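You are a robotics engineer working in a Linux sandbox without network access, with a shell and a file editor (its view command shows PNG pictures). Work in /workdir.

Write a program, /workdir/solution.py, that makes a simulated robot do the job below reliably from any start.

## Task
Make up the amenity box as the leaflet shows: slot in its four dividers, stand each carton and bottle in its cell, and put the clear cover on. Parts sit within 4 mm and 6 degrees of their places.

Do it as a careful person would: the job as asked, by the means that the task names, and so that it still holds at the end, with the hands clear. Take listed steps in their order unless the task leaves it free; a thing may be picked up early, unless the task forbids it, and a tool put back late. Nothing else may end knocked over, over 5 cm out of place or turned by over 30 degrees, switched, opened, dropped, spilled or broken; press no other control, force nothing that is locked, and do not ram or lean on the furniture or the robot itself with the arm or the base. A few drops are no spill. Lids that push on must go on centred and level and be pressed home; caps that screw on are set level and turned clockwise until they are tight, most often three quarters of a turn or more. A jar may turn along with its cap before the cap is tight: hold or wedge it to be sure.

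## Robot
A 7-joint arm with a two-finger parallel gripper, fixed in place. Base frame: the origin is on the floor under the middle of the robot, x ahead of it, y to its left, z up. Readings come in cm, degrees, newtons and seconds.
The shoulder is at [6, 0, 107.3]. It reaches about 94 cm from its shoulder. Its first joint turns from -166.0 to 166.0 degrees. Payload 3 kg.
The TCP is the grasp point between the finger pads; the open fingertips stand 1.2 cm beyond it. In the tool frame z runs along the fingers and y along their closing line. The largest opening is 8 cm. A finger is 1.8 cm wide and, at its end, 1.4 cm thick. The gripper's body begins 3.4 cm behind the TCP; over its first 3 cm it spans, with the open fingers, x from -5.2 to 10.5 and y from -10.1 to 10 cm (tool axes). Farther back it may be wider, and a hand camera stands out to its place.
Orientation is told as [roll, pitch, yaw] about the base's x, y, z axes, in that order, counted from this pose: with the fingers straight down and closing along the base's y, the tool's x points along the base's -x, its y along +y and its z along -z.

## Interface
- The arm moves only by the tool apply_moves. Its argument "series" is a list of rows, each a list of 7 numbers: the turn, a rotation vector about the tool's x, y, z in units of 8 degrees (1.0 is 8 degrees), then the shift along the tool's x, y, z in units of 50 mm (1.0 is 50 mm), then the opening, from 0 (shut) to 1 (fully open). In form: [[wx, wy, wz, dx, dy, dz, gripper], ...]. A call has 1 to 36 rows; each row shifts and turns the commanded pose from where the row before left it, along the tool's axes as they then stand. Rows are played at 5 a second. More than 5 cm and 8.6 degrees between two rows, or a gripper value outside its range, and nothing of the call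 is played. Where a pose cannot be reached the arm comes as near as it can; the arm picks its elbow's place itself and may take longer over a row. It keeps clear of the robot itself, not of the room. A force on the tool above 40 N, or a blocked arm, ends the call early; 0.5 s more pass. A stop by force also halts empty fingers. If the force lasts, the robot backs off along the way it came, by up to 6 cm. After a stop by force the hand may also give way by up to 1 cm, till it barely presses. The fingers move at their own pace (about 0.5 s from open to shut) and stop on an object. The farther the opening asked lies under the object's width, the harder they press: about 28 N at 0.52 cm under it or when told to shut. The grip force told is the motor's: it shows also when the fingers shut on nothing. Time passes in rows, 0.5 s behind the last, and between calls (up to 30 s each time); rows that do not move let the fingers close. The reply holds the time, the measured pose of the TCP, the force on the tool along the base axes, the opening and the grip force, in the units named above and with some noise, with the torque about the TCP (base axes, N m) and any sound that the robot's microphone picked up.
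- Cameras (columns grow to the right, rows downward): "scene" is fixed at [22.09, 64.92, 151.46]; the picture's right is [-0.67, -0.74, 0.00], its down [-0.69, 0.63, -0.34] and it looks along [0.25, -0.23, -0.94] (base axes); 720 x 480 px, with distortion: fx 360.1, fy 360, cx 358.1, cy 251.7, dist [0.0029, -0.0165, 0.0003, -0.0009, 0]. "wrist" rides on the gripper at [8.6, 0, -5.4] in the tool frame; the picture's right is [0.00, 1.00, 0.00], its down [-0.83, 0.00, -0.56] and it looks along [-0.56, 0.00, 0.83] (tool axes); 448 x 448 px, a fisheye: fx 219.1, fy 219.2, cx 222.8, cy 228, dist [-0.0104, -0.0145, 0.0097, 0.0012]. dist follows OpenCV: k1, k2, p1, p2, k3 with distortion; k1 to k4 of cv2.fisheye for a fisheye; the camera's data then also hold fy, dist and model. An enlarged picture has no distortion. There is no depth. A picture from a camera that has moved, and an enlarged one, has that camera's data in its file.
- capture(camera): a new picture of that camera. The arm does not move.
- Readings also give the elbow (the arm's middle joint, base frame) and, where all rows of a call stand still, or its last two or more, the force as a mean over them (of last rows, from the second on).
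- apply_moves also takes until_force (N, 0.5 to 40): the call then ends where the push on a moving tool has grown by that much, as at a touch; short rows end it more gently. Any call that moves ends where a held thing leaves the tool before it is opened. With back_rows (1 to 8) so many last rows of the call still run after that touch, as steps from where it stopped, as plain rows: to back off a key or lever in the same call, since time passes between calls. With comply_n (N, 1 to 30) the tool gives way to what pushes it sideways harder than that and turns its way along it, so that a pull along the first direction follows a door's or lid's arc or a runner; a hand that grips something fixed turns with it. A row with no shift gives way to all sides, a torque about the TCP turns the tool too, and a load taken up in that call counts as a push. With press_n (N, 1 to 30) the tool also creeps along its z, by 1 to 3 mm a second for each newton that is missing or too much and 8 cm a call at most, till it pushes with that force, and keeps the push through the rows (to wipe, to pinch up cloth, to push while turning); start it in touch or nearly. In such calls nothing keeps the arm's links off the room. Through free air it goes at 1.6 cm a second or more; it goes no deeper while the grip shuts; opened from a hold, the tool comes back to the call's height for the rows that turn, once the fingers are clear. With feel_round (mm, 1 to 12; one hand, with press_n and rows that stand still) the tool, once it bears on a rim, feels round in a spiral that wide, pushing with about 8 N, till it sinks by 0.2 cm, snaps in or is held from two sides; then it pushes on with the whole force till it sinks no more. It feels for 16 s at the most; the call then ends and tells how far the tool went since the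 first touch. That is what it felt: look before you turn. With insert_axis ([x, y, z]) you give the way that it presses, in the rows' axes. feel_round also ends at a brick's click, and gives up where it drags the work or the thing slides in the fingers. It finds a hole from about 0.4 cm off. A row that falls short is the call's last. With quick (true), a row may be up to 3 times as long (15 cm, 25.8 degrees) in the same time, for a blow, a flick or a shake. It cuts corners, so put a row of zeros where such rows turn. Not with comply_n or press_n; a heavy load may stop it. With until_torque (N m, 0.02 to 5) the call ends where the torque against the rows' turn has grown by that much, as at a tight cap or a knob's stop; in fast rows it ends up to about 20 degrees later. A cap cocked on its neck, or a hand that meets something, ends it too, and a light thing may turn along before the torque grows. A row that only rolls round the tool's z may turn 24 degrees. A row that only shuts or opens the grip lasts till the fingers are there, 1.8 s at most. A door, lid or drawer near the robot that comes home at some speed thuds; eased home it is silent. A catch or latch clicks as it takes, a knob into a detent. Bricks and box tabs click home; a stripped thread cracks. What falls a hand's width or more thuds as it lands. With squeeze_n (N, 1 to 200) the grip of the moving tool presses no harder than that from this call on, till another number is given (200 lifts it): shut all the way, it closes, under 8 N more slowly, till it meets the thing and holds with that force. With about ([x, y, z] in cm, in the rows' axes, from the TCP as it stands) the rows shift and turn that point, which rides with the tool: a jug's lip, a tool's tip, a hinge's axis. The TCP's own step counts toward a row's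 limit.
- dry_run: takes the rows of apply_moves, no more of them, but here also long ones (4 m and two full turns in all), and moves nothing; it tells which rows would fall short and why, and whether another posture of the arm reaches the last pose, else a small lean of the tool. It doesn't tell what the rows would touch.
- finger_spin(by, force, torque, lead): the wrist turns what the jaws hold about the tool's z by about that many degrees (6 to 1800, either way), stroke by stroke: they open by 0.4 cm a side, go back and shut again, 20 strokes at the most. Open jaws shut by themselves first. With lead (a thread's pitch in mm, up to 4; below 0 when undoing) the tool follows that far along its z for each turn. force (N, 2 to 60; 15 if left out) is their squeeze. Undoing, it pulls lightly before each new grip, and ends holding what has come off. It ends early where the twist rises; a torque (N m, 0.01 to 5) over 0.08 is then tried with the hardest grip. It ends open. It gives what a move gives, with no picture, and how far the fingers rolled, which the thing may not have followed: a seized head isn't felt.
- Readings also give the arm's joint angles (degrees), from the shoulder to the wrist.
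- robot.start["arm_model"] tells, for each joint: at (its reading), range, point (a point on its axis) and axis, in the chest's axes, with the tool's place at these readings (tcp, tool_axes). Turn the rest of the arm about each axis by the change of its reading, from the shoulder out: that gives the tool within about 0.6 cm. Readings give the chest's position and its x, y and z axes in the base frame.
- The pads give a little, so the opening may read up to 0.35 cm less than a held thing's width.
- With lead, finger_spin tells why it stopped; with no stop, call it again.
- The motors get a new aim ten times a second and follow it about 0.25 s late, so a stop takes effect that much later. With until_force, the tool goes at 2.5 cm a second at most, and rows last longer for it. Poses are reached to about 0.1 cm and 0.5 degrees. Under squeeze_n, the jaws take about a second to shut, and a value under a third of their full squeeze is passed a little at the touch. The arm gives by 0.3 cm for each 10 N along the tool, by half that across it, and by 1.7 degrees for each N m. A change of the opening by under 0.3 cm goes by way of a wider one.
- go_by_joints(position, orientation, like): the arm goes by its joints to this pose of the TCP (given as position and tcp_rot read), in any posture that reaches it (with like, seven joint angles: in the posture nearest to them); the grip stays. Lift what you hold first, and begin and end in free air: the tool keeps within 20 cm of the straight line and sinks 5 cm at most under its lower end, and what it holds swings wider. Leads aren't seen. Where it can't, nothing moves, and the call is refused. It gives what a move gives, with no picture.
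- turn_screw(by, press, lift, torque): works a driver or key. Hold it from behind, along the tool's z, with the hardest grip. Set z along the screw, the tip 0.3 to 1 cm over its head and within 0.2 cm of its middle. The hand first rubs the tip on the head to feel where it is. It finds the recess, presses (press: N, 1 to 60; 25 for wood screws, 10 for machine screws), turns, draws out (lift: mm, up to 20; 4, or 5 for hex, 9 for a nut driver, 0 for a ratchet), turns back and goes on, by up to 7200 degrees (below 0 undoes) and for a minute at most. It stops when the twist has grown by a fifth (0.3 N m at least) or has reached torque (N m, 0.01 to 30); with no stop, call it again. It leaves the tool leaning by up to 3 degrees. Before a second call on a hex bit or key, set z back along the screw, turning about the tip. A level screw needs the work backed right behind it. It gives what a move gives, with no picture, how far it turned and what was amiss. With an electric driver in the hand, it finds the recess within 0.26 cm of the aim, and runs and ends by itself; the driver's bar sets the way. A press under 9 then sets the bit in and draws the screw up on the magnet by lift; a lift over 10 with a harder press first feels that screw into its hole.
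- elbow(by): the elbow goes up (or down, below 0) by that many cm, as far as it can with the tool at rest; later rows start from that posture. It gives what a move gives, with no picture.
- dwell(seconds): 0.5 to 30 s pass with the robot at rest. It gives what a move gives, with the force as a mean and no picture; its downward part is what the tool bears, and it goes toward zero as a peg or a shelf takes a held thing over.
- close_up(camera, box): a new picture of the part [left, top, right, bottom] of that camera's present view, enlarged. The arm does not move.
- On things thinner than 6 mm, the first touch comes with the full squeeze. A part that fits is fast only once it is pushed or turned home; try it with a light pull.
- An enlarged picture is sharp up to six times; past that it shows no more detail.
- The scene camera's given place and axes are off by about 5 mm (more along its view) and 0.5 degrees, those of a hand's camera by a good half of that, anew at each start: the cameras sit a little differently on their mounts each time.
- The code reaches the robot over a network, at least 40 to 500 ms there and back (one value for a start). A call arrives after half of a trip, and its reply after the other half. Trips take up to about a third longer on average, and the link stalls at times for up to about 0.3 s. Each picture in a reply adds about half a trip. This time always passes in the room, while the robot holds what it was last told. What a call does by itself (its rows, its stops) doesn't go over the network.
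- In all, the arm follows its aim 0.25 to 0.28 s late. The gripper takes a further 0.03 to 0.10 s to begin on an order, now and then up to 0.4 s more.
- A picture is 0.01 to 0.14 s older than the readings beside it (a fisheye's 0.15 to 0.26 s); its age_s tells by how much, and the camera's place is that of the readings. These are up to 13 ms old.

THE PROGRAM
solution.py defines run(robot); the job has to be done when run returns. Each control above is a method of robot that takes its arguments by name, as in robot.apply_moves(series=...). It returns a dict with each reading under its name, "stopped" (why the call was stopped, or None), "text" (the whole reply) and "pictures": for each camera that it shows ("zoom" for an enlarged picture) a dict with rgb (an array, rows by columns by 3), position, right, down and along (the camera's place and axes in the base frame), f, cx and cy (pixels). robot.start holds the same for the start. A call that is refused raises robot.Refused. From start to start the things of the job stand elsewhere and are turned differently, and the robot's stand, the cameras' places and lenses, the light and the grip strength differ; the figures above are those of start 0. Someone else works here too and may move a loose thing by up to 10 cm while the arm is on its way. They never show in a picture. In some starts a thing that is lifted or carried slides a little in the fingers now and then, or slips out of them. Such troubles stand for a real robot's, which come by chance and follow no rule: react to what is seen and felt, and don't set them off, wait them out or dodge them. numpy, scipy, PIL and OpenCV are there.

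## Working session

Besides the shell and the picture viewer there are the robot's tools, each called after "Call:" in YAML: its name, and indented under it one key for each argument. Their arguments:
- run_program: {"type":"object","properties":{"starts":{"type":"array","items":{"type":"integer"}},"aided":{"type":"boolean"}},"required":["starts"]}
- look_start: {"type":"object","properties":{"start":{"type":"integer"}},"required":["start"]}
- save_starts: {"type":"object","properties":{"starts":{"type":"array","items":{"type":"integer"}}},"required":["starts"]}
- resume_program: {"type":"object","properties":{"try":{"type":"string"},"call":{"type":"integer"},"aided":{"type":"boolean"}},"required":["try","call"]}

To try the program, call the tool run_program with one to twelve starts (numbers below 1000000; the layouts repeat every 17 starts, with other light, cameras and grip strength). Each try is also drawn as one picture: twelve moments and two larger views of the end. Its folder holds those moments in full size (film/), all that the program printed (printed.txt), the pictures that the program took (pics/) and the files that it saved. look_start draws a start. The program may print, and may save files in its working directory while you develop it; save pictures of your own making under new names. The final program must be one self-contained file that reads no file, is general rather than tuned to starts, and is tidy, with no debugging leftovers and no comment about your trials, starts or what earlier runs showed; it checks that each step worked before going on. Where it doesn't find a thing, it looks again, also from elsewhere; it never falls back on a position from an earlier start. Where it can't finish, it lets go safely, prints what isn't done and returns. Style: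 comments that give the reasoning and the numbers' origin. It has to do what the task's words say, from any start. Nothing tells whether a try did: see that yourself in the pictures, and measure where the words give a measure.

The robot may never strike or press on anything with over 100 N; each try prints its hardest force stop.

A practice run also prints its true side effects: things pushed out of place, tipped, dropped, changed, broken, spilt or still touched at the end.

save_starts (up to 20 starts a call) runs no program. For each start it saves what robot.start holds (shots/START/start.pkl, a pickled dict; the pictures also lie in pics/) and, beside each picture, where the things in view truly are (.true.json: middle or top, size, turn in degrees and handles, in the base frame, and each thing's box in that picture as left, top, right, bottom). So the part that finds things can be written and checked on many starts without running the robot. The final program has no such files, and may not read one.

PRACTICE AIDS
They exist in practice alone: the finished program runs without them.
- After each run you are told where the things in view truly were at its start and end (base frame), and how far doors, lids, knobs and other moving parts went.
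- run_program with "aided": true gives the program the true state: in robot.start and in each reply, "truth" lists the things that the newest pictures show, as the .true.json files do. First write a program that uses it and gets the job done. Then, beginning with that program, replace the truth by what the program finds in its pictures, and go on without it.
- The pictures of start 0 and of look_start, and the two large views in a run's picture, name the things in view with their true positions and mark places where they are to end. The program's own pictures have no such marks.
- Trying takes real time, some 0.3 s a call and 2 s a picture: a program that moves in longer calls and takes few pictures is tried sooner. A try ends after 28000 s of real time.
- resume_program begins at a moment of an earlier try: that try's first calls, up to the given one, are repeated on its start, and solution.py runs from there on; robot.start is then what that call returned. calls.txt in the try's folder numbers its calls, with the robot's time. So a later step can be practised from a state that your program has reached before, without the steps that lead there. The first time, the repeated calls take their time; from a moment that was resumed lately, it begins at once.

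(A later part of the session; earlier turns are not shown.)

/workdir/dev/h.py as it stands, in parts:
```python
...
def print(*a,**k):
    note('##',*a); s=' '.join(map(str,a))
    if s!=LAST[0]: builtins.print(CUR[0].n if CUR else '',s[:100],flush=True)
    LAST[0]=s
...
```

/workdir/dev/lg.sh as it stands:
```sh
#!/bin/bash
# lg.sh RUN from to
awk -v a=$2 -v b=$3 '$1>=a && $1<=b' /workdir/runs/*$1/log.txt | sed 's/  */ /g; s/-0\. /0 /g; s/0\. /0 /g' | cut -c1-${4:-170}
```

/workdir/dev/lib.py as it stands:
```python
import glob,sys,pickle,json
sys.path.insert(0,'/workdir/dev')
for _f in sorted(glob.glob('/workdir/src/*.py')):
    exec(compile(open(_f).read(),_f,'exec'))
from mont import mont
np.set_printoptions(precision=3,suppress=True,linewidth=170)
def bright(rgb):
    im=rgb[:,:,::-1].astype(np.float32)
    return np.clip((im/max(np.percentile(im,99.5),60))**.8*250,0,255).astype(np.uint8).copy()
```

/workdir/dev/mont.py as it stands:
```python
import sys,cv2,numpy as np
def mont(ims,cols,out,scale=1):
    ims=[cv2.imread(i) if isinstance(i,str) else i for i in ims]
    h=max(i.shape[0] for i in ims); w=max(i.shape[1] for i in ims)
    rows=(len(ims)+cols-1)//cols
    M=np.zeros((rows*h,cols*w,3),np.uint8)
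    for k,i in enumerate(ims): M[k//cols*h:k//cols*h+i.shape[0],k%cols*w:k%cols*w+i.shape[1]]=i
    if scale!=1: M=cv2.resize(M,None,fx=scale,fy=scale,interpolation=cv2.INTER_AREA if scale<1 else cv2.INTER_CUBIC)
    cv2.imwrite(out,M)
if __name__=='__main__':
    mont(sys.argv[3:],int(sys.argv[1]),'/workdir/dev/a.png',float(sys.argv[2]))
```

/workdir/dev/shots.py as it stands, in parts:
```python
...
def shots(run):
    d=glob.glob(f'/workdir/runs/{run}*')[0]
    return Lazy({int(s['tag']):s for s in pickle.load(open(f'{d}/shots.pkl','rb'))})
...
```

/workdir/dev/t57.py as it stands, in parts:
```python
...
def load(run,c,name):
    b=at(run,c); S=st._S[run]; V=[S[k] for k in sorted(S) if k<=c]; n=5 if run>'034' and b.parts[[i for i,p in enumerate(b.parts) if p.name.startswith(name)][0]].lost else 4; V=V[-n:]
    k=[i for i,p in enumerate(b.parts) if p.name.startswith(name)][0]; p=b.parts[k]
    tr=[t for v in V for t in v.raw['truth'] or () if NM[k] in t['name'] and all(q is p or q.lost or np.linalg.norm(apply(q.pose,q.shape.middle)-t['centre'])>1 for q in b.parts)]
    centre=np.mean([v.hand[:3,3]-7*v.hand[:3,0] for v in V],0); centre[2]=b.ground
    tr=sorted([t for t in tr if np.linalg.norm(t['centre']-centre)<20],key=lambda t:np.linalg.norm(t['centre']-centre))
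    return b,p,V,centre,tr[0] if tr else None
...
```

Call:
run_program:
  starts: [153,154,155,156,157,158,159,161,162,165,167,169]
  aided: true

```text
start 153: the program ran to its end; ended at 1289 s after 583 calls; force stops 0; side effects: amenity hood on the floor; picture: runs/035_start153/film.png
truly, at the start (base frame, cm): amenity box middle [53.2, 53.0, 81.7], turned -43.0 degrees; plain long divider middle [34.6, 66.4, 82.2], turned 46.0 degrees; grooved long divider middle [37.2, 63.9, 82.2], turned 46.0 degrees; short divider middle [36.2, 58.0, 82.2], turned 46.0 degrees; short divider middle [43.1, 65.1, 82.2], turned 46.0 degrees; dental kit carton middle [60.5, 35.9, 82.0], turned -144.0 degrees; dental kit carton middle [44.1, 46.0, 82.0], turned -36.0 degrees; shower cap carton middle [62.6, 24.4, 82.3], turned -132.0 degrees; sewing kit carton middle [76.3, 22.6, 82.3], turned -163.0 degrees; lotion bottle middle [79.7, 14.8, 82.9], turned -46.0 degrees; lotion bottle middle [70.8, 14.5, 82.9], turned -97.0 degrees; clear cover middle [29.8, 73.7, 84.4], turned 46.0 degrees
truly, at the end (base frame, cm): amenity box middle [51.8, 51.5, 81.7], turned -43.0 degrees; plain long divider middle [53.0, 52.8, 82.8], turned 137.0 degrees; grooved long divider middle [51.2, 50.9, 82.8], turned -43.0 degrees; short divider middle [47.4, 52.2, 82.8], turned 47.0 degrees; short divider middle [52.3, 47.6, 82.8], turned 46.0 degrees; dental kit carton middle [53.7, 53.7, 83.2], turned -43.0 degrees; dental kit carton middle [52.0, 51.9, 83.2], turned -43.0 degrees; shower cap carton middle [45.3, 54.2, 83.5], turned -43.0 degrees; sewing kit carton middle [50.0, 49.8, 83.5], turned -43.0 degrees; lotion bottle middle [56.0, 44.1, 84.1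], turned -14.0 degrees; lotion bottle middle [53.6, 46.4, 84.1], turned -71.0 degrees; clear cover middle [33.2, -12.4, 5.0], turned 156.0 degrees; divider rack middle [37.1, 64.0, 80.8], turned -44.0 degrees
truly, parts that move: top amenity cupboard drawer slides from 0 (shut) to 308 (open) mm: 0 at the start, 0 to 0 on the way, 0 at the end; left amenity cupboard door turns from 0 (shut) to 108 (open) degrees: 0 at the start, 0 to 0 on the way, 0 at the end; middle amenity cupboard drawer slides from 0 (shut) to 308 (open) mm: 0 at the start, 0 to 0 on the way, 0 at the end
291 Setback: the left bottle slipped out of the fingers
364 Setback: the cover slipped out of the fingers
385 Setback: the box is no longer where it was
414 Setback: the box is nowhere to be seen
454 Setback: the move was stopped: stopped in row 32: the held thing left the tool; the commanded pose i
466 Setback: the cover slipped out of the fingers
495 Setback: the cover is nowhere to be seen
583 Not in place: cover.

start 154: the program ran to its end; ended at 651 s after 379 calls; force stops 0; side effects: none; picture: runs/035_start154/film.png
truly, at the start (base frame, cm): amenity box middle [50.1, 48.5, 81.7], turned -32.0 degrees; plain long divider middle [34.3, 65.2, 82.2], turned 47.0 degrees; grooved long divider middle [37.0, 62.8, 82.2], turned 47.0 degrees; short divider middle [36.1, 56.8, 82.2], turned 47.0 degrees; short divider middle [42.8, 64.2, 82.2], turned 47.0 degrees; dental kit carton middle [89.4, 36.5, 82.0], turned -43.0 degrees; dental kit carton middle [66.2, 32.5, 82.0], turned 50.0 degrees; shower cap carton middle [87.9, 28.5, 82.3], turned -171.0 degrees; sewing kit carton middle [73.8, 30.9, 82.3], turned 27.0 degrees; lotion bottle middle [76.2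, 21.8, 82.9], turned -40.0 degrees; lotion bottle middle [74.8, 13.7, 82.9], turned -19.0 degrees; clear cover middle [25.8, 70.9, 84.4], turned 42.0 degrees; divider rack middle [36.9, 62.9, 80.8], turned -43.0 degrees
truly, at the end (base frame, cm): amenity box middle [50.1, 48.4, 81.7], turned -32.0 degrees; plain long divider middle [51.0, 49.9, 82.8], turned -32.0 degrees; grooved long divider middle [49.6, 47.7, 82.8], turned -32.0 degrees; short divider middle [45.7, 48.2, 82.8], turned 59.0 degrees; short divider middle [51.3, 44.7, 82.8], turned 58.0 degrees; dental kit carton middle [51.6, 50.8, 83.2], turned -32.0 degrees; dental kit carton middle [50.3, 48.9, 83.2], turned 148.0 degrees; shower cap carton middle [43.1, 50.0, 83.5], turned -32.0 degrees; sewing kit carton middle [48.5, 46.4, 83.5], turned 148.0 degrees; lotion bottle middle [55.7, 42.0, 84.1], turned 3.0 degrees; lotion bottle middle [53.0, 43.6, 84.1], turned 38.0 degrees; clear cover middle [50.2, 48.4, 85.6], turned -32.0 degrees; divider rack middle [36.8, 62.9, 80.8], turned -43.0 degrees; leaflet middle [66.0, 64.3, 94.3], turned -46.0 degrees
truly, parts that move: top amenity cupboard drawer slides from 0 (shut) to 308 (open) mm: 0 at the start, 0 to 0 on the way, 0 at the end; left amenity cupboard door turns from 0 (shut) to 108 (open) degrees: 0 at the start, 0 to 0 on the way, 0 at the end; middle amenity cupboard drawer slides from 0 (shut) to 308 (open) mm: 0 at the start, 0 to 0 on the way, 0 at the end
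379 The box is made up.

start 155: the program ran to its end; ended at 714 s after 371 calls; force stops 0; side effects: none; picture: runs/035_start155/film.png
truly, at the start (base frame, cm): amenity box middle [58.3, 54.7, 81.7], turned -46.0 degrees; plain long divider middle [40.5, 68.1, 82.2], turned 44.0 degrees; grooved long divider middle [43.0, 65.5, 82.2], turned 44.0 degrees; short divider middle [41.7, 59.6, 82.2], turned 44.0 degrees; short divider middle [48.9, 66.6, 82.2], turned 44.0 degrees; dental kit carton middle [53.1, 39.5, 82.0], turned 129.0 degrees; dental kit carton middle [60.7, 39.3, 82.0], turned -45.0 degrees; shower cap carton middle [75.0, 24.1, 82.3], turned 138.0 degrees; sewing kit carton middle [82.3, 17.4, 82.3], turned -148.0 degrees; lotion bottle middle [67.1, 26.7, 82.9], turned -114.0 degrees; lotion bottle middle [66.9, 40.7, 82.9], turned -114.0 degrees; clear cover middle [30.2, 75.4, 84.4], turned 46.0 degrees
truly, at the end (base frame, cm): amenity box middle [56.6, 53.0, 81.7], turned -41.0 degrees; plain long divider middle [57.8, 54.3, 82.8], turned 139.0 degrees; grooved long divider middle [56.1, 52.3, 82.8], turned -41.0 degrees; short divider middle [52.3, 53.5, 82.8], turned 49.0 degrees; short divider middle [57.3, 49.1, 82.8], turned 48.0 degrees; dental kit carton middle [58.5, 55.3, 83.2], turned 139.0 degrees; dental kit carton middle [56.8, 53.4, 83.2], turned -41.0 degrees; shower cap carton middle [50.0, 55.5, 83.5], turned 139.0 degrees; sewing kit carton middle [54.8, 51.3, 83.5], turned -42.0 degrees; lotion bottle middle [61.1, 45.6, 84.1], turned -95.0 degrees; lotion bottle middle [58.7, 47.9, 84.1], turned -80.0 degrees; clear cover middle [56.8, 53.0, 85.6], turned -41.0 degrees; divider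 rack middle [42.9, 65.6, 80.8], turned -46.0 degrees; leaflet middle [67.0, 69.1, 94.3], turned -45.0 degrees
truly, parts that move: top amenity cupboard drawer slides from 0 (shut) to 308 (open) mm: 0 at the start, 0 to 0 on the way, 0 at the end; left amenity cupboard door turns from 0 (shut) to 108 (open) degrees: 0 at the start, 0 to 0 on the way, 0 at the end
371 The box is made up.

start 156: the program ran to its end; ended at 647 s after 375 calls; force stops 0; side effects: none; picture: runs/035_start156/film.png
truly, at the start (base frame, cm): amenity box middle [43.4, 56.6, 81.7], turned 166.0 degrees; plain long divider middle [28.3, 73.5, 82.2], turned 45.0 degrees; grooved long divider middle [30.9, 71.0, 82.2], turned 45.0 degrees; short divider middle [29.7, 65.1, 82.2], turned 45.0 degrees; short divider middle [36.8, 72.1, 82.2], turned 45.0 degrees; dental kit carton middle [56.8, 43.1, 82.0], turned 36.0 degrees; dental kit carton middle [59.5, 26.3, 82.0], turned 137.0 degrees; shower cap carton middle [73.5, 22.5, 82.3], turned 66.0 degrees; sewing kit carton middle [74.6, 46.1, 82.3], turned -59.0 degrees; lotion bottle middle [80.4, 27.8, 82.9], turned -36.0 degrees; lotion bottle middle [61.8, 31.0, 82.9], turned -106.0 degrees; clear cover middle [21.5, 79.4, 84.4], turned 43.0 degrees; divider rack middle [30.8, 71.1, 80.8], turned -45.0 degrees; leaflet middle [57.0, 73.6, 94.3], turned -44.0 degrees
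truly, at the end (base frame, cm): amenity box middle [43.5, 56.5, 81.7], turned 165.0 degrees; plain long divider middle [43.1, 54.7, 82.8], turned 165.0 degrees; grooved long divider middle [43.7, 57.3, 82.8], turned 165.0 degrees; short divider middle [41.1, 59.6, 82.8], turned 76.0 degrees; dental kit carton middle [42.7, 53.6, 83.2], turned 165.0 degrees; dental kit carton middle [43.4, 56.0, 83.2], turned 165.0 degrees; shower cap carton middle [50.6, 57.2, 83.5], turned 165.0 degrees; sewing kit carton middle [44.3, 58.8, 83.5], turned -15.0 degrees; lotion bottle middle [36.1, 61.0, 84.1], turned 25.0 degrees; lotion bottle middle [39.5, 60.1, 84.1], turned -52.0 degrees; clear cover middle [43.5, 56.6, 85.6], turned -15.0 degrees; divider rack middle [30.7, 71.1, 80.8], turned -45.0 degrees; leaflet middle [57.0, 73.6, 94.3], turned -44.0 degrees
truly, parts that move: top amenity cupboard drawer slides from 0 (shut) to 308 (open) mm: 0 at the start, 0 to 0 on the way, 0 at the end; left amenity cupboard door turns from 0 (shut) to 108 (open) degrees: 0 at the start, 0 to 0 on the way, 0 at the end
280 Setback: the jaws did not shut on the left bottle
375 The box is made up.

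start 157: the program ran to its end; ended at 679 s after 403 calls; force stops 0; side effects: none; picture: runs/035_start157/film.png
truly, at the start (base frame, cm): amenity box middle [53.2, 56.5, 81.7], turned -44.0 degrees; plain long divider middle [34.8, 71.8, 82.2], turned 41.0 degrees; grooved long divider middle [37.2, 69.0, 82.2], turned 41.0 degrees; short divider middle [35.7, 63.2, 82.2], turned 41.0 degrees; short divider middle [43.2, 69.8, 82.2], turned 41.0 degrees; dental kit carton middle [63.3, 45.6, 82.0], turned 45.0 degrees; dental kit carton middle [63.9, 37.4, 82.0], turned 34.0 degrees; shower cap carton middle [74.1, 31.1, 82.3], turned -7.0 degrees; sewing kit carton middle [79.9, 41.2, 82.3], turned -133.0 degrees; lotion bottle middle [63.8, 26.1, 82.9], turned 97.0 degrees; lotion bottle middle [85.0, 38.8, 82.9], turned 157.0 degrees; clear cover middle [35.4, 85.7, 84.4], turned 42.0 degrees
truly, at the end (base frame, cm): amenity box middle [53.2, 56.5, 81.7], turned -43.0 degrees; plain long divider middle [54.3, 57.8, 82.8], turned 137.0 degrees; grooved long divider middle [52.6, 55.8, 82.8], turned -43.0 degrees; short divider middle [48.8, 57.2, 82.8], turned 46.0 degrees; short divider middle [53.8, 52.6, 82.8], turned 46.0 degrees; dental kit carton middle [55.2, 58.6, 83.2], turned 137.0 degrees; dental kit carton middle [53.5, 56.8, 83.2], turned 137.0 degrees; shower cap carton middle [46.6, 59.3, 83.5], turned 137.0 degrees; sewing kit carton middle [51.4, 54.9, 83.5], turned -44.0 degrees; lotion bottle middle [55.0, 51.3, 84.1], turned 128.0 degrees; lotion bottle middle [57.5, 49.2, 84.1], turned -114.0 degrees; clear cover middle [53.4, 56.5, 85.6], turned -43.0 degrees; divider rack middle [37.2, 69.0, 80.8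], turned -49.0 degrees; leaflet middle [64.8, 72.3, 94.3], turned -45.0 degrees
truly, parts that move: top amenity cupboard drawer slides from 0 (shut) to 308 (open) mm: 0 at the start, 0 to 0 on the way, 0 at the end; left amenity cupboard door turns from 0 (shut) to 108 (open) degrees: 0 at the start, 0 to 0 on the way, 0 at the end; middle amenity cupboard drawer slides from 0 (shut) to 308 (open) mm: 0 at the start, 0 to 0 on the way, 0 at the end
308 Setback: the jaws did not shut on the right bottle
403 The box is made up.

start 158: the program ran to its end; ended at 102 s after 58 calls; force stops 0; side effects: none; picture: runs/035_start158/film.png
truly, at the start (base frame, cm): amenity box middle [44.3, 54.4, 81.7], turned -45.0 degrees; plain long divider middle [23.5, 67.9, 82.2], turned 51.0 degrees; grooved long divider middle [26.3, 65.6, 82.2], turned 51.0 degrees; short divider middle [25.7, 59.6, 82.2], turned 51.0 degrees; short divider middle [32.0, 67.4, 82.2], turned 51.0 degrees; dental kit carton middle [43.4, 36.6, 82.0], turned -20.0 degrees; dental kit carton middle [62.3, 24.6, 82.0], turned 140.0 degrees; shower cap carton middle [33.0, 45.9, 82.3], turned -178.0 degrees; sewing kit carton middle [61.3, 16.9, 82.3], turned -20.0 degrees; lotion bottle middle [60.0, 46.9, 82.9], turned 58.0 degrees; lotion bottle middle [73.3, 25.5, 82.9], turned -90.0 degrees; clear cover middle [20.4, 78.4, 84.4], turned 43.0 degrees
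truly, at the end (base frame, cm): amenity box middle [44.3, 54.4, 81.7], turned -45.0 degrees; plain long divider middle [23.5, 67.9, 82.2], turned 51.0 degrees; grooved long divider middle [26.3, 65.6, 82.2], turned 51.0 degrees; short divider middle [25.7, 59.6, 82.2], turned 51.0 degrees; short divider middle [32.0, 67.4, 82.2], turned 51.0 degrees; dental kit carton middle [43.4, 36.6, 82.0], turned -20.0 degrees; dental kit carton middle [62.3, 24.6, 82.0], turned 140.0 degrees; shower cap carton middle [33.0, 45.9, 82.3], turned -178.0 degrees; sewing kit carton middle [61.3, 16.9, 82.3], turned -20.0 degrees; lotion bottle middle [60.0, 46.9, 82.9], turned 58.0 degrees; lotion bottle middle [73.3, 25.5, 82.9], turned -90.0 degrees; clear cover middle [20.4, 78.4, 84.4], turned 43.0 degrees
19 Setback: the leaflet or the box does not show
58 Not in place: plain long divider, grooved long divider, left short divider, right short divider, blu

start 159: the program ran to its end; ended at 695 s after 379 calls; force stops 0; side effects: none; picture: runs/035_start159/film.png
truly, at the start (base frame, cm): amenity box middle [51.9, 54.9, 81.7], turned -124.0 degrees; plain long divider middle [37.9, 69.9, 82.2], turned 43.0 degrees; grooved long divider middle [40.4, 67.2, 82.2], turned 43.0 degrees; short divider middle [39.0, 61.3, 82.2], turned 43.0 degrees; short divider middle [46.3, 68.2, 82.2], turned 43.0 degrees; dental kit carton middle [60.4, 40.7, 82.0], turned -99.0 degrees; dental kit carton middle [78.4, 44.5, 82.0], turned -45.0 degrees; shower cap carton middle [75.4, 33.5, 82.3], turned -167.0 degrees; sewing kit carton middle [78.4, 26.5, 82.3], turned -115.0 degrees; lotion bottle middle [65.6, 27.3, 82.9], turned -157.0 degrees; lotion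 bottle middle [68.6, 35.9, 82.9], turned -32.0 degrees; clear cover middle [25.8, 78.7, 84.4], turned 39.0 degrees
truly, at the end (base frame, cm): amenity box middle [52.0, 54.8, 81.7], turned -124.0 degrees; plain long divider middle [53.5, 53.8, 82.8], turned 56.0 degrees; grooved long divider middle [51.2, 55.2, 82.8], turned -124.0 degrees; short divider middle [52.0, 59.1, 82.8], turned 145.0 degrees; short divider middle [48.2, 53.5, 82.8], turned 145.0 degrees; dental kit carton middle [54.4, 53.1, 83.2], turned -124.0 degrees; dental kit carton middle [52.5, 54.6, 83.2], turned -124.0 degrees; shower cap carton middle [53.6, 61.7, 83.5], turned -124.0 degrees; sewing kit carton middle [50.0, 56.4, 83.5], turned -123.0 degrees; lotion bottle middle [45.4, 49.3, 84.1], turned -131.0 degrees; lotion bottle middle [47.3, 52.1, 84.1], turned -21.0 degrees; clear cover middle [51.9, 54.8, 85.6], turned 56.0 degrees; divider rack middle [40.1, 67.5, 80.8], turned -47.0 degrees
truly, parts that move: top amenity cupboard drawer slides from 0 (shut) to 308 (open) mm: 0 at the start, 0 to 0 on the way, 0 at the end; left amenity cupboard door turns from 0 (shut) to 108 (open) degrees: 0 at the start, 0 to 0 on the way, 0 at the end; middle amenity cupboard drawer slides from 0 (shut) to 308 (open) mm: 0 at the start, 0 to 0 on the way, 0 at the end
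379 The box is made up.

start 161: the program ran to its end; ended at 730 s after 420 calls; force stops 0; side effects: none; picture: runs/035_start161/film.png
truly, at the start (base frame, cm): amenity box middle [48.3, 55.4, 81.7], turned -48.0 degrees; plain long divider middle [31.8, 70.0, 82.2], turned 45.0 degrees; grooved long divider middle [34.4, 67.4, 82.2], turned 45.0 degrees; short divider middle [33.2, 61.5, 82.2], turned 45.0 degrees; short divider middle [40.3, 68.6, 82.2], turned 45.0 degrees; dental kit carton middle [38.9, 47.6, 82.0], turned 134.0 degrees; dental kit carton middle [67.0, 42.7, 82.0], turned 63.0 degrees; shower cap carton middle [59.9, 26.7, 82.3], turned 153.0 degrees; sewing kit carton middle [81.5, 37.8, 82.3], turned -54.0 degrees; lotion bottle middle [72.8, 25.7, 82.9], turned -42.0 degrees; lotion bottle middle [53.2, 34.5, 82.9], turned -104.0 degrees; clear cover middle [22.7, 73.7, 84.4], turned 46.0 degrees
truly, at the end (base frame, cm): amenity box middle [47.5, 54.6, 81.7], turned -49.0 degrees; plain long divider middle [48.9, 55.7, 82.8], turned -49.0 degrees; grooved long divider middle [46.9, 54.0, 82.8], turned -49.0 degrees; short divider middle [43.3, 55.7, 82.8], turned 40.0 degrees; short divider middle [47.7, 50.6, 82.8], turned 41.0 degrees; dental kit carton middle [49.8, 56.5, 83.2], turned 131.0 degrees; dental kit carton middle [48.0, 55.1, 83.2], turned 131.0 degrees; shower cap carton middle [41.4, 58.0, 83.5], turned 131.0 degrees; sewing kit carton middle [45.5, 53.1, 83.5], turned -49.0 degrees; lotion bottle middle [51.1, 46.7, 84.1], turned -16.0 degrees; lotion bottle middle [48.9, 49.2, 84.1], turned -77.0 degrees; clear cover middle [47.7, 54.6, 85.6], turned -49.0 degrees; divider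 rack middle [34.2, 67.6, 80.8], turned -46.0 degrees; leaflet middle [56.0, 73.4, 94.3], turned -45.0 degrees
truly, parts that move: top amenity cupboard drawer slides from 0 (shut) to 308 (open) mm: 0 at the start, 0 to 0 on the way, 0 at the end; left amenity cupboard door turns from 0 (shut) to 108 (open) degrees: 0 at the start, 0 to 0 on the way, 0 at the end; middle amenity cupboard drawer slides from 0 (shut) to 308 (open) mm: 0 at the start, 0 to 0 on the way, 0 at the end
277 Setback: the sewing kit slipped out of the fingers
420 The box is made up.

start 162: the program ran to its end; ended at 722 s after 357 calls; force stops 0; side effects: none; picture: runs/035_start162/film.png
truly, at the start (base frame, cm): amenity box middle [39.4, 67.0, 81.7], turned -49.0 degrees; plain long divider middle [21.2, 80.6, 82.2], turned 45.0 degrees; grooved long divider middle [23.8, 78.0, 82.2], turned 45.0 degrees; short divider middle [22.6, 72.1, 82.2], turned 45.0 degrees; short divider middle [29.7, 79.2, 82.2], turned 45.0 degrees; dental kit carton middle [48.1, 52.4, 82.0], turned 45.0 degrees; dental kit carton middle [61.3, 30.9, 82.0], turned -34.0 degrees; shower cap carton middle [59.2, 53.3, 82.3], turned -159.0 degrees; sewing kit carton middle [37.6, 50.1, 82.3], turned -140.0 degrees; lotion bottle middle [65.0, 48.1, 82.9], turned 70.0 degrees; lotion bottle middle [48.4, 44.2, 82.9], turned -83.0 degrees; clear cover middle [12.9, 85.5, 84.4], turned 53.0 degrees
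truly, at the end (base frame, cm): amenity box middle [37.7, 65.6, 81.7], turned -49.0 degrees; plain long divider middle [39.0, 66.7, 82.8], turned 131.0 degrees; grooved long divider middle [37.1, 65.0, 82.8], turned -49.0 degrees; short divider middle [33.5, 66.7, 82.8], turned 40.0 degrees; short divider middle [37.9, 61.6, 82.8], turned 40.0 degrees; dental kit carton middle [39.9, 67.5, 83.2], turned 131.0 degrees; dental kit carton middle [38.1, 65.8, 83.2], turned -49.0 degrees; shower cap carton middle [31.6, 69.0, 83.5], turned -49.0 degrees; sewing kit carton middle [35.6, 64.2, 83.5], turned -50.0 degrees; lotion bottle middle [41.2, 57.8, 84.1], turned 82.0 degrees; lotion bottle middle [39.1, 60.3, 84.1], turned -71.0 degrees; clear cover middle [37.6, 65.5, 85.6], turned -49.0 degrees; divider rack middle [23.6, 78.2, 80.8], turned -44.0 degrees; leaflet middle [50.5, 80.2, 94.3], turned -44.0 degrees
truly, parts that move: top amenity cupboard drawer slides from 0 (shut) to 308 (open) mm: 0 at the start, 0 to 0 on the way, 0 at the end; left amenity cupboard door turns from 0 (shut) to 108 (open) degrees: 0 at the start, 0 to 0 on the way, 0 at the end
357 The box is made up.

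start 165: the program ran to its end; ended at 663 s after 377 calls; force stops 0; side effects: none; picture: runs/035_start165/film.png
truly, at the start (base frame, cm): amenity box middle [48.2, -43.3, 81.7], turned 76.0 degrees; plain long divider middle [66.2, -27.5, 82.2], turned -44.0 degrees; grooved long divider middle [63.7, -30.1, 82.2], turned -44.0 degrees; short divider middle [57.8, -29.1, 82.2], turned -44.0 degrees; short divider middle [65.0, -36.0, 82.2], turned -44.0 degrees; dental kit carton middle [38.5, -56.2, 82.0], turned -45.0 degrees; dental kit carton middle [32.4, -84.2, 82.0], turned -128.0 degrees; shower cap carton middle [16.9, -72.5, 82.3], turned -41.0 degrees; sewing kit carton middle [34.9, -64.5, 82.3], turned -84.0 degrees; lotion bottle middle [29.1, -75.0, 82.9], turned 67.0 degrees; lotion bottle middle [20.6, -57.9, 82.9], turned 84.0 degrees; clear cover middle [75.7, -24.4, 84.4], turned -47.0 degrees; divider rack middle [63.8, -30.0, 80.8], turned -134.0 degrees; leaflet middle [63.9, -58.2, 94.3], turned -135.0 degrees
truly, at the end (base frame, cm): amenity box middle [48.2, -43.4, 81.7], turned 76.0 degrees; plain long divider middle [46.5, -43.0, 82.8], turned 76.0 degrees; grooved long divider middle [49.0, -43.6, 82.8], turned 76.0 degrees; short divider middle [51.4, -41.0, 82.8], turned -14.0 degrees; dental kit carton middle [45.4, -42.7, 83.2], turned 76.0 degrees; dental kit carton middle [47.8, -43.2, 83.2], turned 76.0 degrees; shower cap carton middle [49.0, -50.5, 83.5], turned 76.0 degrees; sewing kit carton middle [50.5, -44.3, 83.5], turned 76.0 degrees; lotion bottle middle [52.4, -36.1, 84.1], turned 128.0 degrees; lotion bottle middle [51.9, -39.3, 84.1], turned 161.0 degrees; clear cover middle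 [48.3, -43.5, 85.6], turned -104.0 degrees; divider rack middle [63.8, -30.1, 80.8], turned -134.0 degrees; leaflet middle [63.9, -58.2, 94.3], turned -135.0 degrees
truly, parts that move: top amenity cupboard drawer slides from 0 (shut) to 308 (open) mm: 0 at the start, 0 to 0 on the way, 0 at the end; left amenity cupboard door turns from 0 (shut) to 108 (open) degrees: 0 at the start, 0 to 0 on the way, 0 at the end; middle amenity cupboard drawer slides from 0 (shut) to 308 (open) mm: 0 at the start, 0 to 0 on the way, 0 at the end
377 The box is made up.

start 167: the program ran to its end; ended at 590 s after 362 calls; force stops 0; side effects: none; picture: runs/035_start167/film.png
truly, at the start (base frame, cm): amenity box middle [42.3, 55.8, 81.7], turned 58.0 degrees; plain long divider middle [27.5, 71.3, 82.2], turned 32.0 degrees; grooved long divider middle [29.5, 68.2, 82.2], turned 32.0 degrees; short divider middle [27.0, 62.7, 82.2], turned 32.0 degrees; short divider middle [35.5, 68.0, 82.2], turned 32.0 degrees; dental kit carton middle [53.2, 49.8, 82.0], turned 40.0 degrees; dental kit carton middle [58.2, 46.6, 82.0], turned 46.0 degrees; shower cap carton middle [69.6, 24.8, 82.3], turned -102.0 degrees; sewing kit carton middle [64.5, 40.6, 82.3], turned -142.0 degrees; lotion bottle middle [58.9, 31.9, 82.9], turned -79.0 degrees; lotion bottle middle [72.9, 43.5, 82.9], turned -174.0 degrees; clear cover middle [19.4, 84.6, 84.4], turned 46.0 degrees
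truly, at the end (base frame, cm): amenity box middle [42.4, 55.7, 81.7], turned 58.0 degrees; plain long divider middle [40.9, 56.7, 82.8], turned 58.0 degrees; grooved long divider middle [43.1, 55.3, 82.8], turned 58.0 degrees; short divider middle [42.6, 51.3, 82.8], turned 148.0 degrees; dental kit carton middle [39.9, 57.4, 83.2], turned 58.0 degrees; dental kit carton middle [42.0, 56.1, 83.2], turned 58.0 degrees; shower cap carton middle [40.9, 48.7, 83.5], turned -121.0 degrees; sewing kit carton middle [44.3, 54.1, 83.5], turned -122.0 degrees; lotion bottle middle [46.9, 58.2, 84.1], turned -66.0 degrees; lotion bottle middle [48.9, 61.2, 84.1], turned -161.0 degrees; clear cover middle [42.3, 55.6, 85.6], turned 58.0 degrees; divider rack middle [29.5, 68.2, 80.8], turned -58.0 degrees; leaflet middle [53.0, 76.0, 94.3], turned -45.0 degrees
truly, parts that move: top amenity cupboard drawer slides from 0 (shut) to 308 (open) mm: 0 at the start, 0 to 0 on the way, 0 at the end; left amenity cupboard door turns from 0 (shut) to 108 (open) degrees: 0 at the start, 0 to 0 on the way, 0 at the end; middle amenity cupboard drawer slides from 0 (shut) to 308 (open) mm: 0 at the start, 0 to 0 on the way, 0 at the end
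362 The box is made up.

start 169: the program ran to its end; ended at 795 s after 467 calls; force stops 0; side effects: none; picture: runs/035_start169/film.png
truly, at the start (base frame, cm): amenity box middle [44.7, 59.2, 81.7], turned 135.0 degrees; plain long divider middle [23.1, 74.8, 82.2], turned 39.0 degrees; grooved long divider middle [25.4, 71.9, 82.2], turned 39.0 degrees; short divider middle [23.6, 66.2, 82.2], turned 39.0 degrees; short divider middle [31.4, 72.4, 82.2], turned 39.0 degrees; dental kit carton middle [37.7, 49.3, 82.0], turned 118.0 degrees; dental kit carton middle [55.6, 44.9, 82.0], turned 34.0 degrees; shower cap carton middle [72.8, 54.0, 82.3], turned 99.0 degrees; sewing kit carton middle [59.3, 34.0, 82.3], turned -3.0 degrees; lotion bottle middle [70.7, 39.4, 82.9], turned 90.0 degrees; lotion bottle middle [67.6, 31.2, 82.9], turned -180.0 degrees; clear cover middle [15.8, 82.2, 84.4], turned 49.0 degrees
truly, at the end (base frame, cm): amenity box middle [44.7, 59.2, 81.7], turned 135.0 degrees; plain long divider middle [43.4, 57.9, 82.8], turned 135.0 degrees; grooved long divider middle [45.3, 59.8, 82.8], turned 135.0 degrees; short divider middle [49.1, 58.4, 82.8], turned 46.0 degrees; short divider middle [44.3, 63.1, 82.8], turned 45.0 degrees; dental kit carton middle [42.6, 57.1, 83.2], turned 135.0 degrees; dental kit carton middle [44.3, 58.8, 83.2], turned 135.0 degrees; shower cap carton middle [51.3, 56.2, 83.5], turned 135.0 degrees; sewing kit carton middle [46.7, 60.7, 83.5], turned 136.0 degrees; lotion bottle middle [43.0, 64.2, 84.1], turned 120.0 degrees; lotion bottle middle [40.6, 66.8, 84.1], turned 30.0 degrees; clear cover middle [44.8, 59.2, 85.6], turned -44.0 degrees; divider rack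 middle [25.2, 72.1, 80.8], turned -51.0 degrees; leaflet middle [54.7, 74.5, 94.3], turned -45.0 degrees
truly, parts that move: top amenity cupboard drawer slides from 0 (shut) to 308 (open) mm: 0 at the start, 0 to 0 on the way, 0 at the end; left amenity cupboard door turns from 0 (shut) to 108 (open) degrees: 0 at the start, 0 to 0 on the way, 0 at the end; middle amenity cupboard drawer slides from 0 (shut) to 308 (open) mm: 0 at the start, 0 to 0 on the way, 0 at the end
278 Setback: the shower cap slipped out of the fingers
325 Setback: the sewing kit slipped out of the fingers
399 Setback: the right bottle slipped out of the fingers
467 The box is made up.
```

```bash
cd /workdir && dev/lg.sh 035_start158 0 100; echo; dev/lg.sh 035_start153 335 600; cat dev/shots.py
```

```text
 19 spot leaflet 0.14 (array([76.6, 27.4, 80 ]), array([0 , -0.3, 1. ]))
 19 ## Setback: the leaflet or the box does not show
 38 spot leaflet 0.14 (array([79.6, 25.1, 80 ]), array([ 0 , -0.3, 1. ]))
 38 ## Setback: the leaflet or the box does not show
 57 spot leaflet 0.16 (array([79.3, 25. , 80 ]), array([0 , -0.3, 1. ]))
 57 ## Setback: the leaflet or the box does not show
 58 ## Not in place: plain long divider, grooved long divider, left short divider, right short divider, blue dental kit, green dental kit, shower cap, sewing kit, left bo

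 338 load 0.84 0.86 [ 0.3 0.6 -0.3 0 -1.1 0 ]
 339 box 0.59 [-0.3 0.7 0.1]
 342 load 0.84 0.85 [ 0.2 0 -0.1 0 -0.1 0 ]
 343 box 0.57 [-0.2 0.1 0 ]
 346 load 0.86 0.87 [-0.1 -0.1 -0.2 -0.1 1.5 0 ]
 346 slide 0.00 high -0.13 -0.02 [-0.3 -1.1 0.3]
 347 end [-0.2 -0.8 1. ] [0.2 1.8 0.5]
 351 box 0.54 [ 0.4 -1. -0.1]
 354 box 0.62 [ 0.1 -3.4 0 ]
 355 look_in 0.76 0.47 [ 4.4 1.4 0.2 0.1 -0.1 0 ] [3. 3.5 0.2]
 355 == right bottle True 738.3
 355 MOVE cover [0 0 8.5] w2.3/4.1 [0 0.] [0 -0.] box [0 0 1.]
 357 sight cover 0.69 0.73 [ 0.1 0 0 0 0 0.4]
 361 closed 2.35 of 2.34
 363 SLIP cover [29.7 73.7 8.2] 758.0
 364 ## Setback: the cover slipped out of the fingers
 374 locate cover 0.56
 374 sup [189.]
 374 -> [29.2 74.4 4.5] [ 0 0 10.]
 374 MOVE cover [0 0 8.5] w2.3/4.1 [0.1 0.1] [0 -0.] box [0 0 1.]
 376 sight cover 0.61 0.73 [ 0.9 1. 0 0 0 0.3]
 380 closed 2.3 of 2.34
 384 load 0.70 0.71 [-0.6 0 1.5 0 0.4 0 ]
 385 box 0.48 [0 0 0.]
 385 ## Setback: the box is no longer where it was
 395 spot box 0.00 False
 414 spot box 0.21 (array([51.4, 51.1, 79.9]), array([0., 0., 1.]))
 414 ## Setback: the box is nowhere to be seen
 424 spot box 0.00 False
 443 spot box 0.18 (array([51.4, 51.1, 79.9]), array([-0., 0., 1.]))
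 443 ## Setback: the box is nowhere to be seen
 453 spot box 0.00 False
 454 STOP stopped in row 32: the held thing left the tool; the commanded pose is now the measured one [-0.1, 0.4, 0.0] [-0.02, -0.01, -0.01] 0.0
 454 SOUND None
 454 ## Setback: the move was stopped: stopped in row 32: the held thing left the tool; the commanded pose is now the measured one
 464 spot box 0.36 (array([51.7, 51.6, 79.9]), array([-0., 0., 1.]))
 464 MOVE cover [0 0.2 8.7] w2.3/0.0 [-0.3 0.1] [ 0 -0.4] box [0 0 1.]
 465 SLIP cover [51.8 51.5 9.6] 1010.8
 466 ## Setback: the cover slipped out of the fingers
 476 locate cover 0.29
 476 sup [5.]
 495 ## Setback: the cover is nowhere to be seen
 505 locate cover 0.19
 524 ## Setback: the cover is nowhere to be seen
 534 locate cover 0.30
 534 sup [10.]
 553 ## Setback: the cover is nowhere to be seen
 563 locate cover 0.21
 582 ## Setback: the cover is nowhere to be seen
 582 == cover False 1280.6
 583 ## Not in place: cover.
from lib import *
from model import draw
U=np.array([10,10,10,57.3,57.3,57.3])
def note(*a): print('   ',*a)
class Lazy(dict):
    def __getitem__(self,k):
        s=dict(dict.__getitem__(self,k))
        if s['rgb'].ndim<3: s['rgb']=cv2.imdecode(s['rgb'],1)
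        m=Mount(); m.fix=s['fix']; m.wood=s['wood']; v=View(s,m,s['hand'],s['width']); v.tag=s['tag']; v.raw=s; return v
def shots(run):
    d=glob.glob(f'/workdir/runs/{run}*')[0]
    return Lazy({int(s['tag']):s for s in pickle.load(open(f'{d}/shots.pkl','rb'))})
def state(run,tag): return pickle.load(open(glob.glob(f'/workdir/runs/{run}*/state_{tag}.pkl')[0],'rb'))
def items(v):
    th=[*fixtures(),*parts()]; ld=v.raw['load']; out=[]
    if v.raw['things'][3][0] is not None or v.raw['things'][3][1]: th[2].shape=RACK
    for k,(t,(T,p)) in enumerate(zip(th,v.raw['things'])):
        if ld and ld[0]==k-3: T=v.hand@ld[1]
        if T is not None: out.append((t.shape,T))
    return out
if __name__=='__main__':
    # shots.py RUN cols scale [-]call...   (negative: no overlay)
    S=shots(sys.argv[1])
    if len(sys.argv)==2: print(list(S)); sys.exit()
    mont([draw(S[abs(int(a))],items(S[int(a)]) if int(a)>0 else [],float(sys.argv[3])) for a in sys.argv[4:] if abs(int(a)) in S],int(sys.argv[2]),'/workdir/dev/a.png')
```

View /workdir/runs/035_start158/film.png

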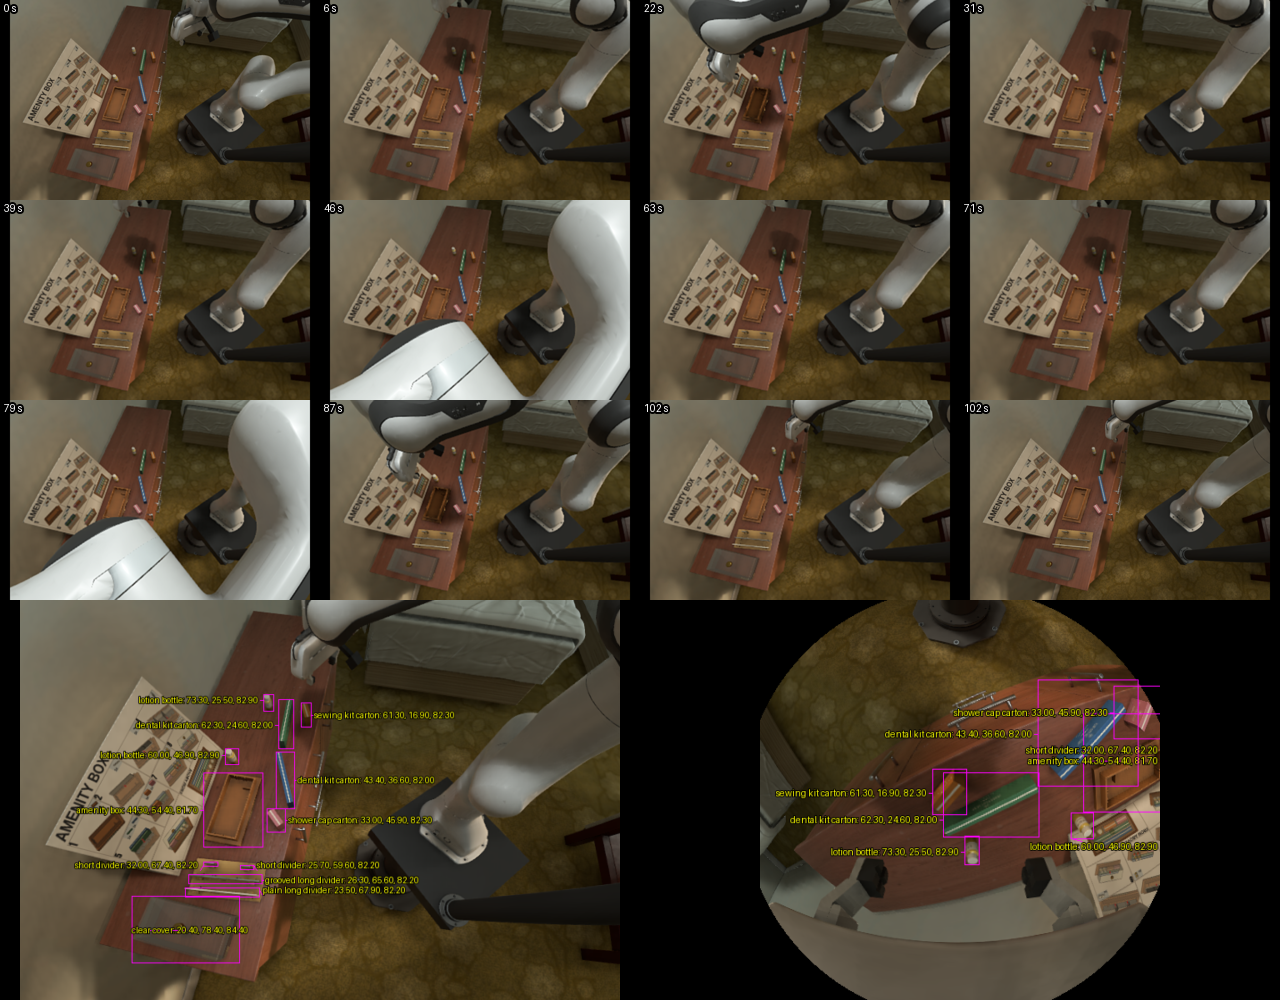

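```bash
cd /workdir/dev && python3 shots.py 035_start158 && cat lib.py | head -60 && cat st.py && python3 shots.py 035_start158 4 0.7 -4 -5 -7 -8 -10 -11 -13 -14 -16 -17 -19 -18
```

```text
[1, 3, 4, 6, 7, 9, 10, 12, 13, 15, 16, 18, 19, 20, 22, 23, 25, 26, 28, 29, 31, 32, 34, 35, 37, 38, 39, 41, 42, 44, 45, 47, 48, 50, 51, 53, 54, 56, 57]
import glob,sys,pickle,json
sys.path.insert(0,'/workdir/dev')
for _f in sorted(glob.glob('/workdir/src/*.py')):
    exec(compile(open(_f).read(),_f,'exec'))
from mont import mont
np.set_printoptions(precision=3,suppress=True,linewidth=170)
def bright(rgb):
    im=rgb[:,:,::-1].astype(np.float32)
    return np.clip((im/max(np.percentile(im,99.5),60))**.8*250,0,255).astype(np.uint8).copy()
from shots import *
import time
_n=note
exec(open('/workdir/dev/h.py').read().split('def dump')[0].replace("np.set_printoptions","0 and np.set_printoptions"))
class Dummy:
    start=None; Refused=RuntimeError
def bench(run,tag='survey',done=0):
    b=restore(Dummy(),glob.glob(f'/workdir/runs/{run}*/state_{tag}.pkl')[0],Packer)
    for q in b.parts[:done]: q.pose=b.box.pose@q.place; q.holder=b.box; q.packed=True
    return b
_S={}
def at(run,call):
    """the bench as it was believed at the first picture from that call on"""
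    S=_S.setdefault(run,None) or _S.__setitem__(run,shots(run)) or _S[run]; b=bench(run); v=S[min(k for k in S if k>=call)]
    for t,(P,h) in zip((b.leaflet,b.box,b.rack,*b.parts),v.raw['things']):
        t.lost=P is None; t.pose=P if P is not None else t.pose; t.holder=h and getattr(b,h); t.packed=h=='box'
    b.arm.at=v.hand; ld=v.raw['load']; b.load=ld and (b.parts[ld[0]],ld[1])
    return b
```

```bash
cd /workdir/dev && python3 shots.py 035_start158 3 0.9 -6 -9 -12 -15 -12 -13 && cat > t60.py <<'E'
from st import *
import sys
S=shots(sys.argv[1]); ks=list(S)
v=S[ks[-1]]; print('wood',v.mount.wood)
E
python3 t60.py 035_start158; python3 - <<'E'
import pickle,glob
for d in sorted(glob.glob('/workdir/runs/03[25]*')):
    S=pickle.load(open(d+'/shots.pkl','rb')); print(d[-12:],S[12]['wood'].round(2),[ (t['name'],t.get('middle')) for t in (S[8]['truth'] or []) if 'leaf' in t['name']][:1])
E
```

```text
 wood [ 0.367 -0.235]
032_start106 [ 0.39 -0.21] [('leaflet', None)]
032_start109 [ 0.44 -0.27] [('leaflet', None)]
032_start111 [ 0.39 -0.23] [('leaflet', None)]
032_start112 [ 0.43 -0.25] [('leaflet', None)]
032_start113 [ 0.39 -0.28] [('leaflet', None)]
032_start115 [ 0.36 -0.26] [('leaflet', None)]
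032_start116 [ 0.41 -0.22] [('leaflet', None)]
032_start117 [ 0.43 -0.29] [('leaflet', None)]
035_start153 [ 0.42 -0.27] [('leaflet', None)]
035_start154 [ 0.39 -0.23] [('leaflet', None)]
035_start155 [ 0.45 -0.3 ] [('leaflet', None)]
035_start156 [ 0.44 -0.23] [('leaflet', None)]
035_start157 [ 0.41 -0.26] [('leaflet', None)]
035_start158 [ 0.37 -0.24] [('leaflet', None)]
035_start159 [ 0.44 -0.28] [('leaflet', None)]
035_start161 [ 0.45 -0.25] [('leaflet', None)]
035_start162 [ 0.47 -0.25] [('leaflet', None)]
035_start165 [ 0.43 -0.27] [('leaflet', None)]
035_start167 [ 0.38 -0.23] [('leaflet', None)]
035_start169 [ 0.44 -0.23] [('leaflet', None)]
```

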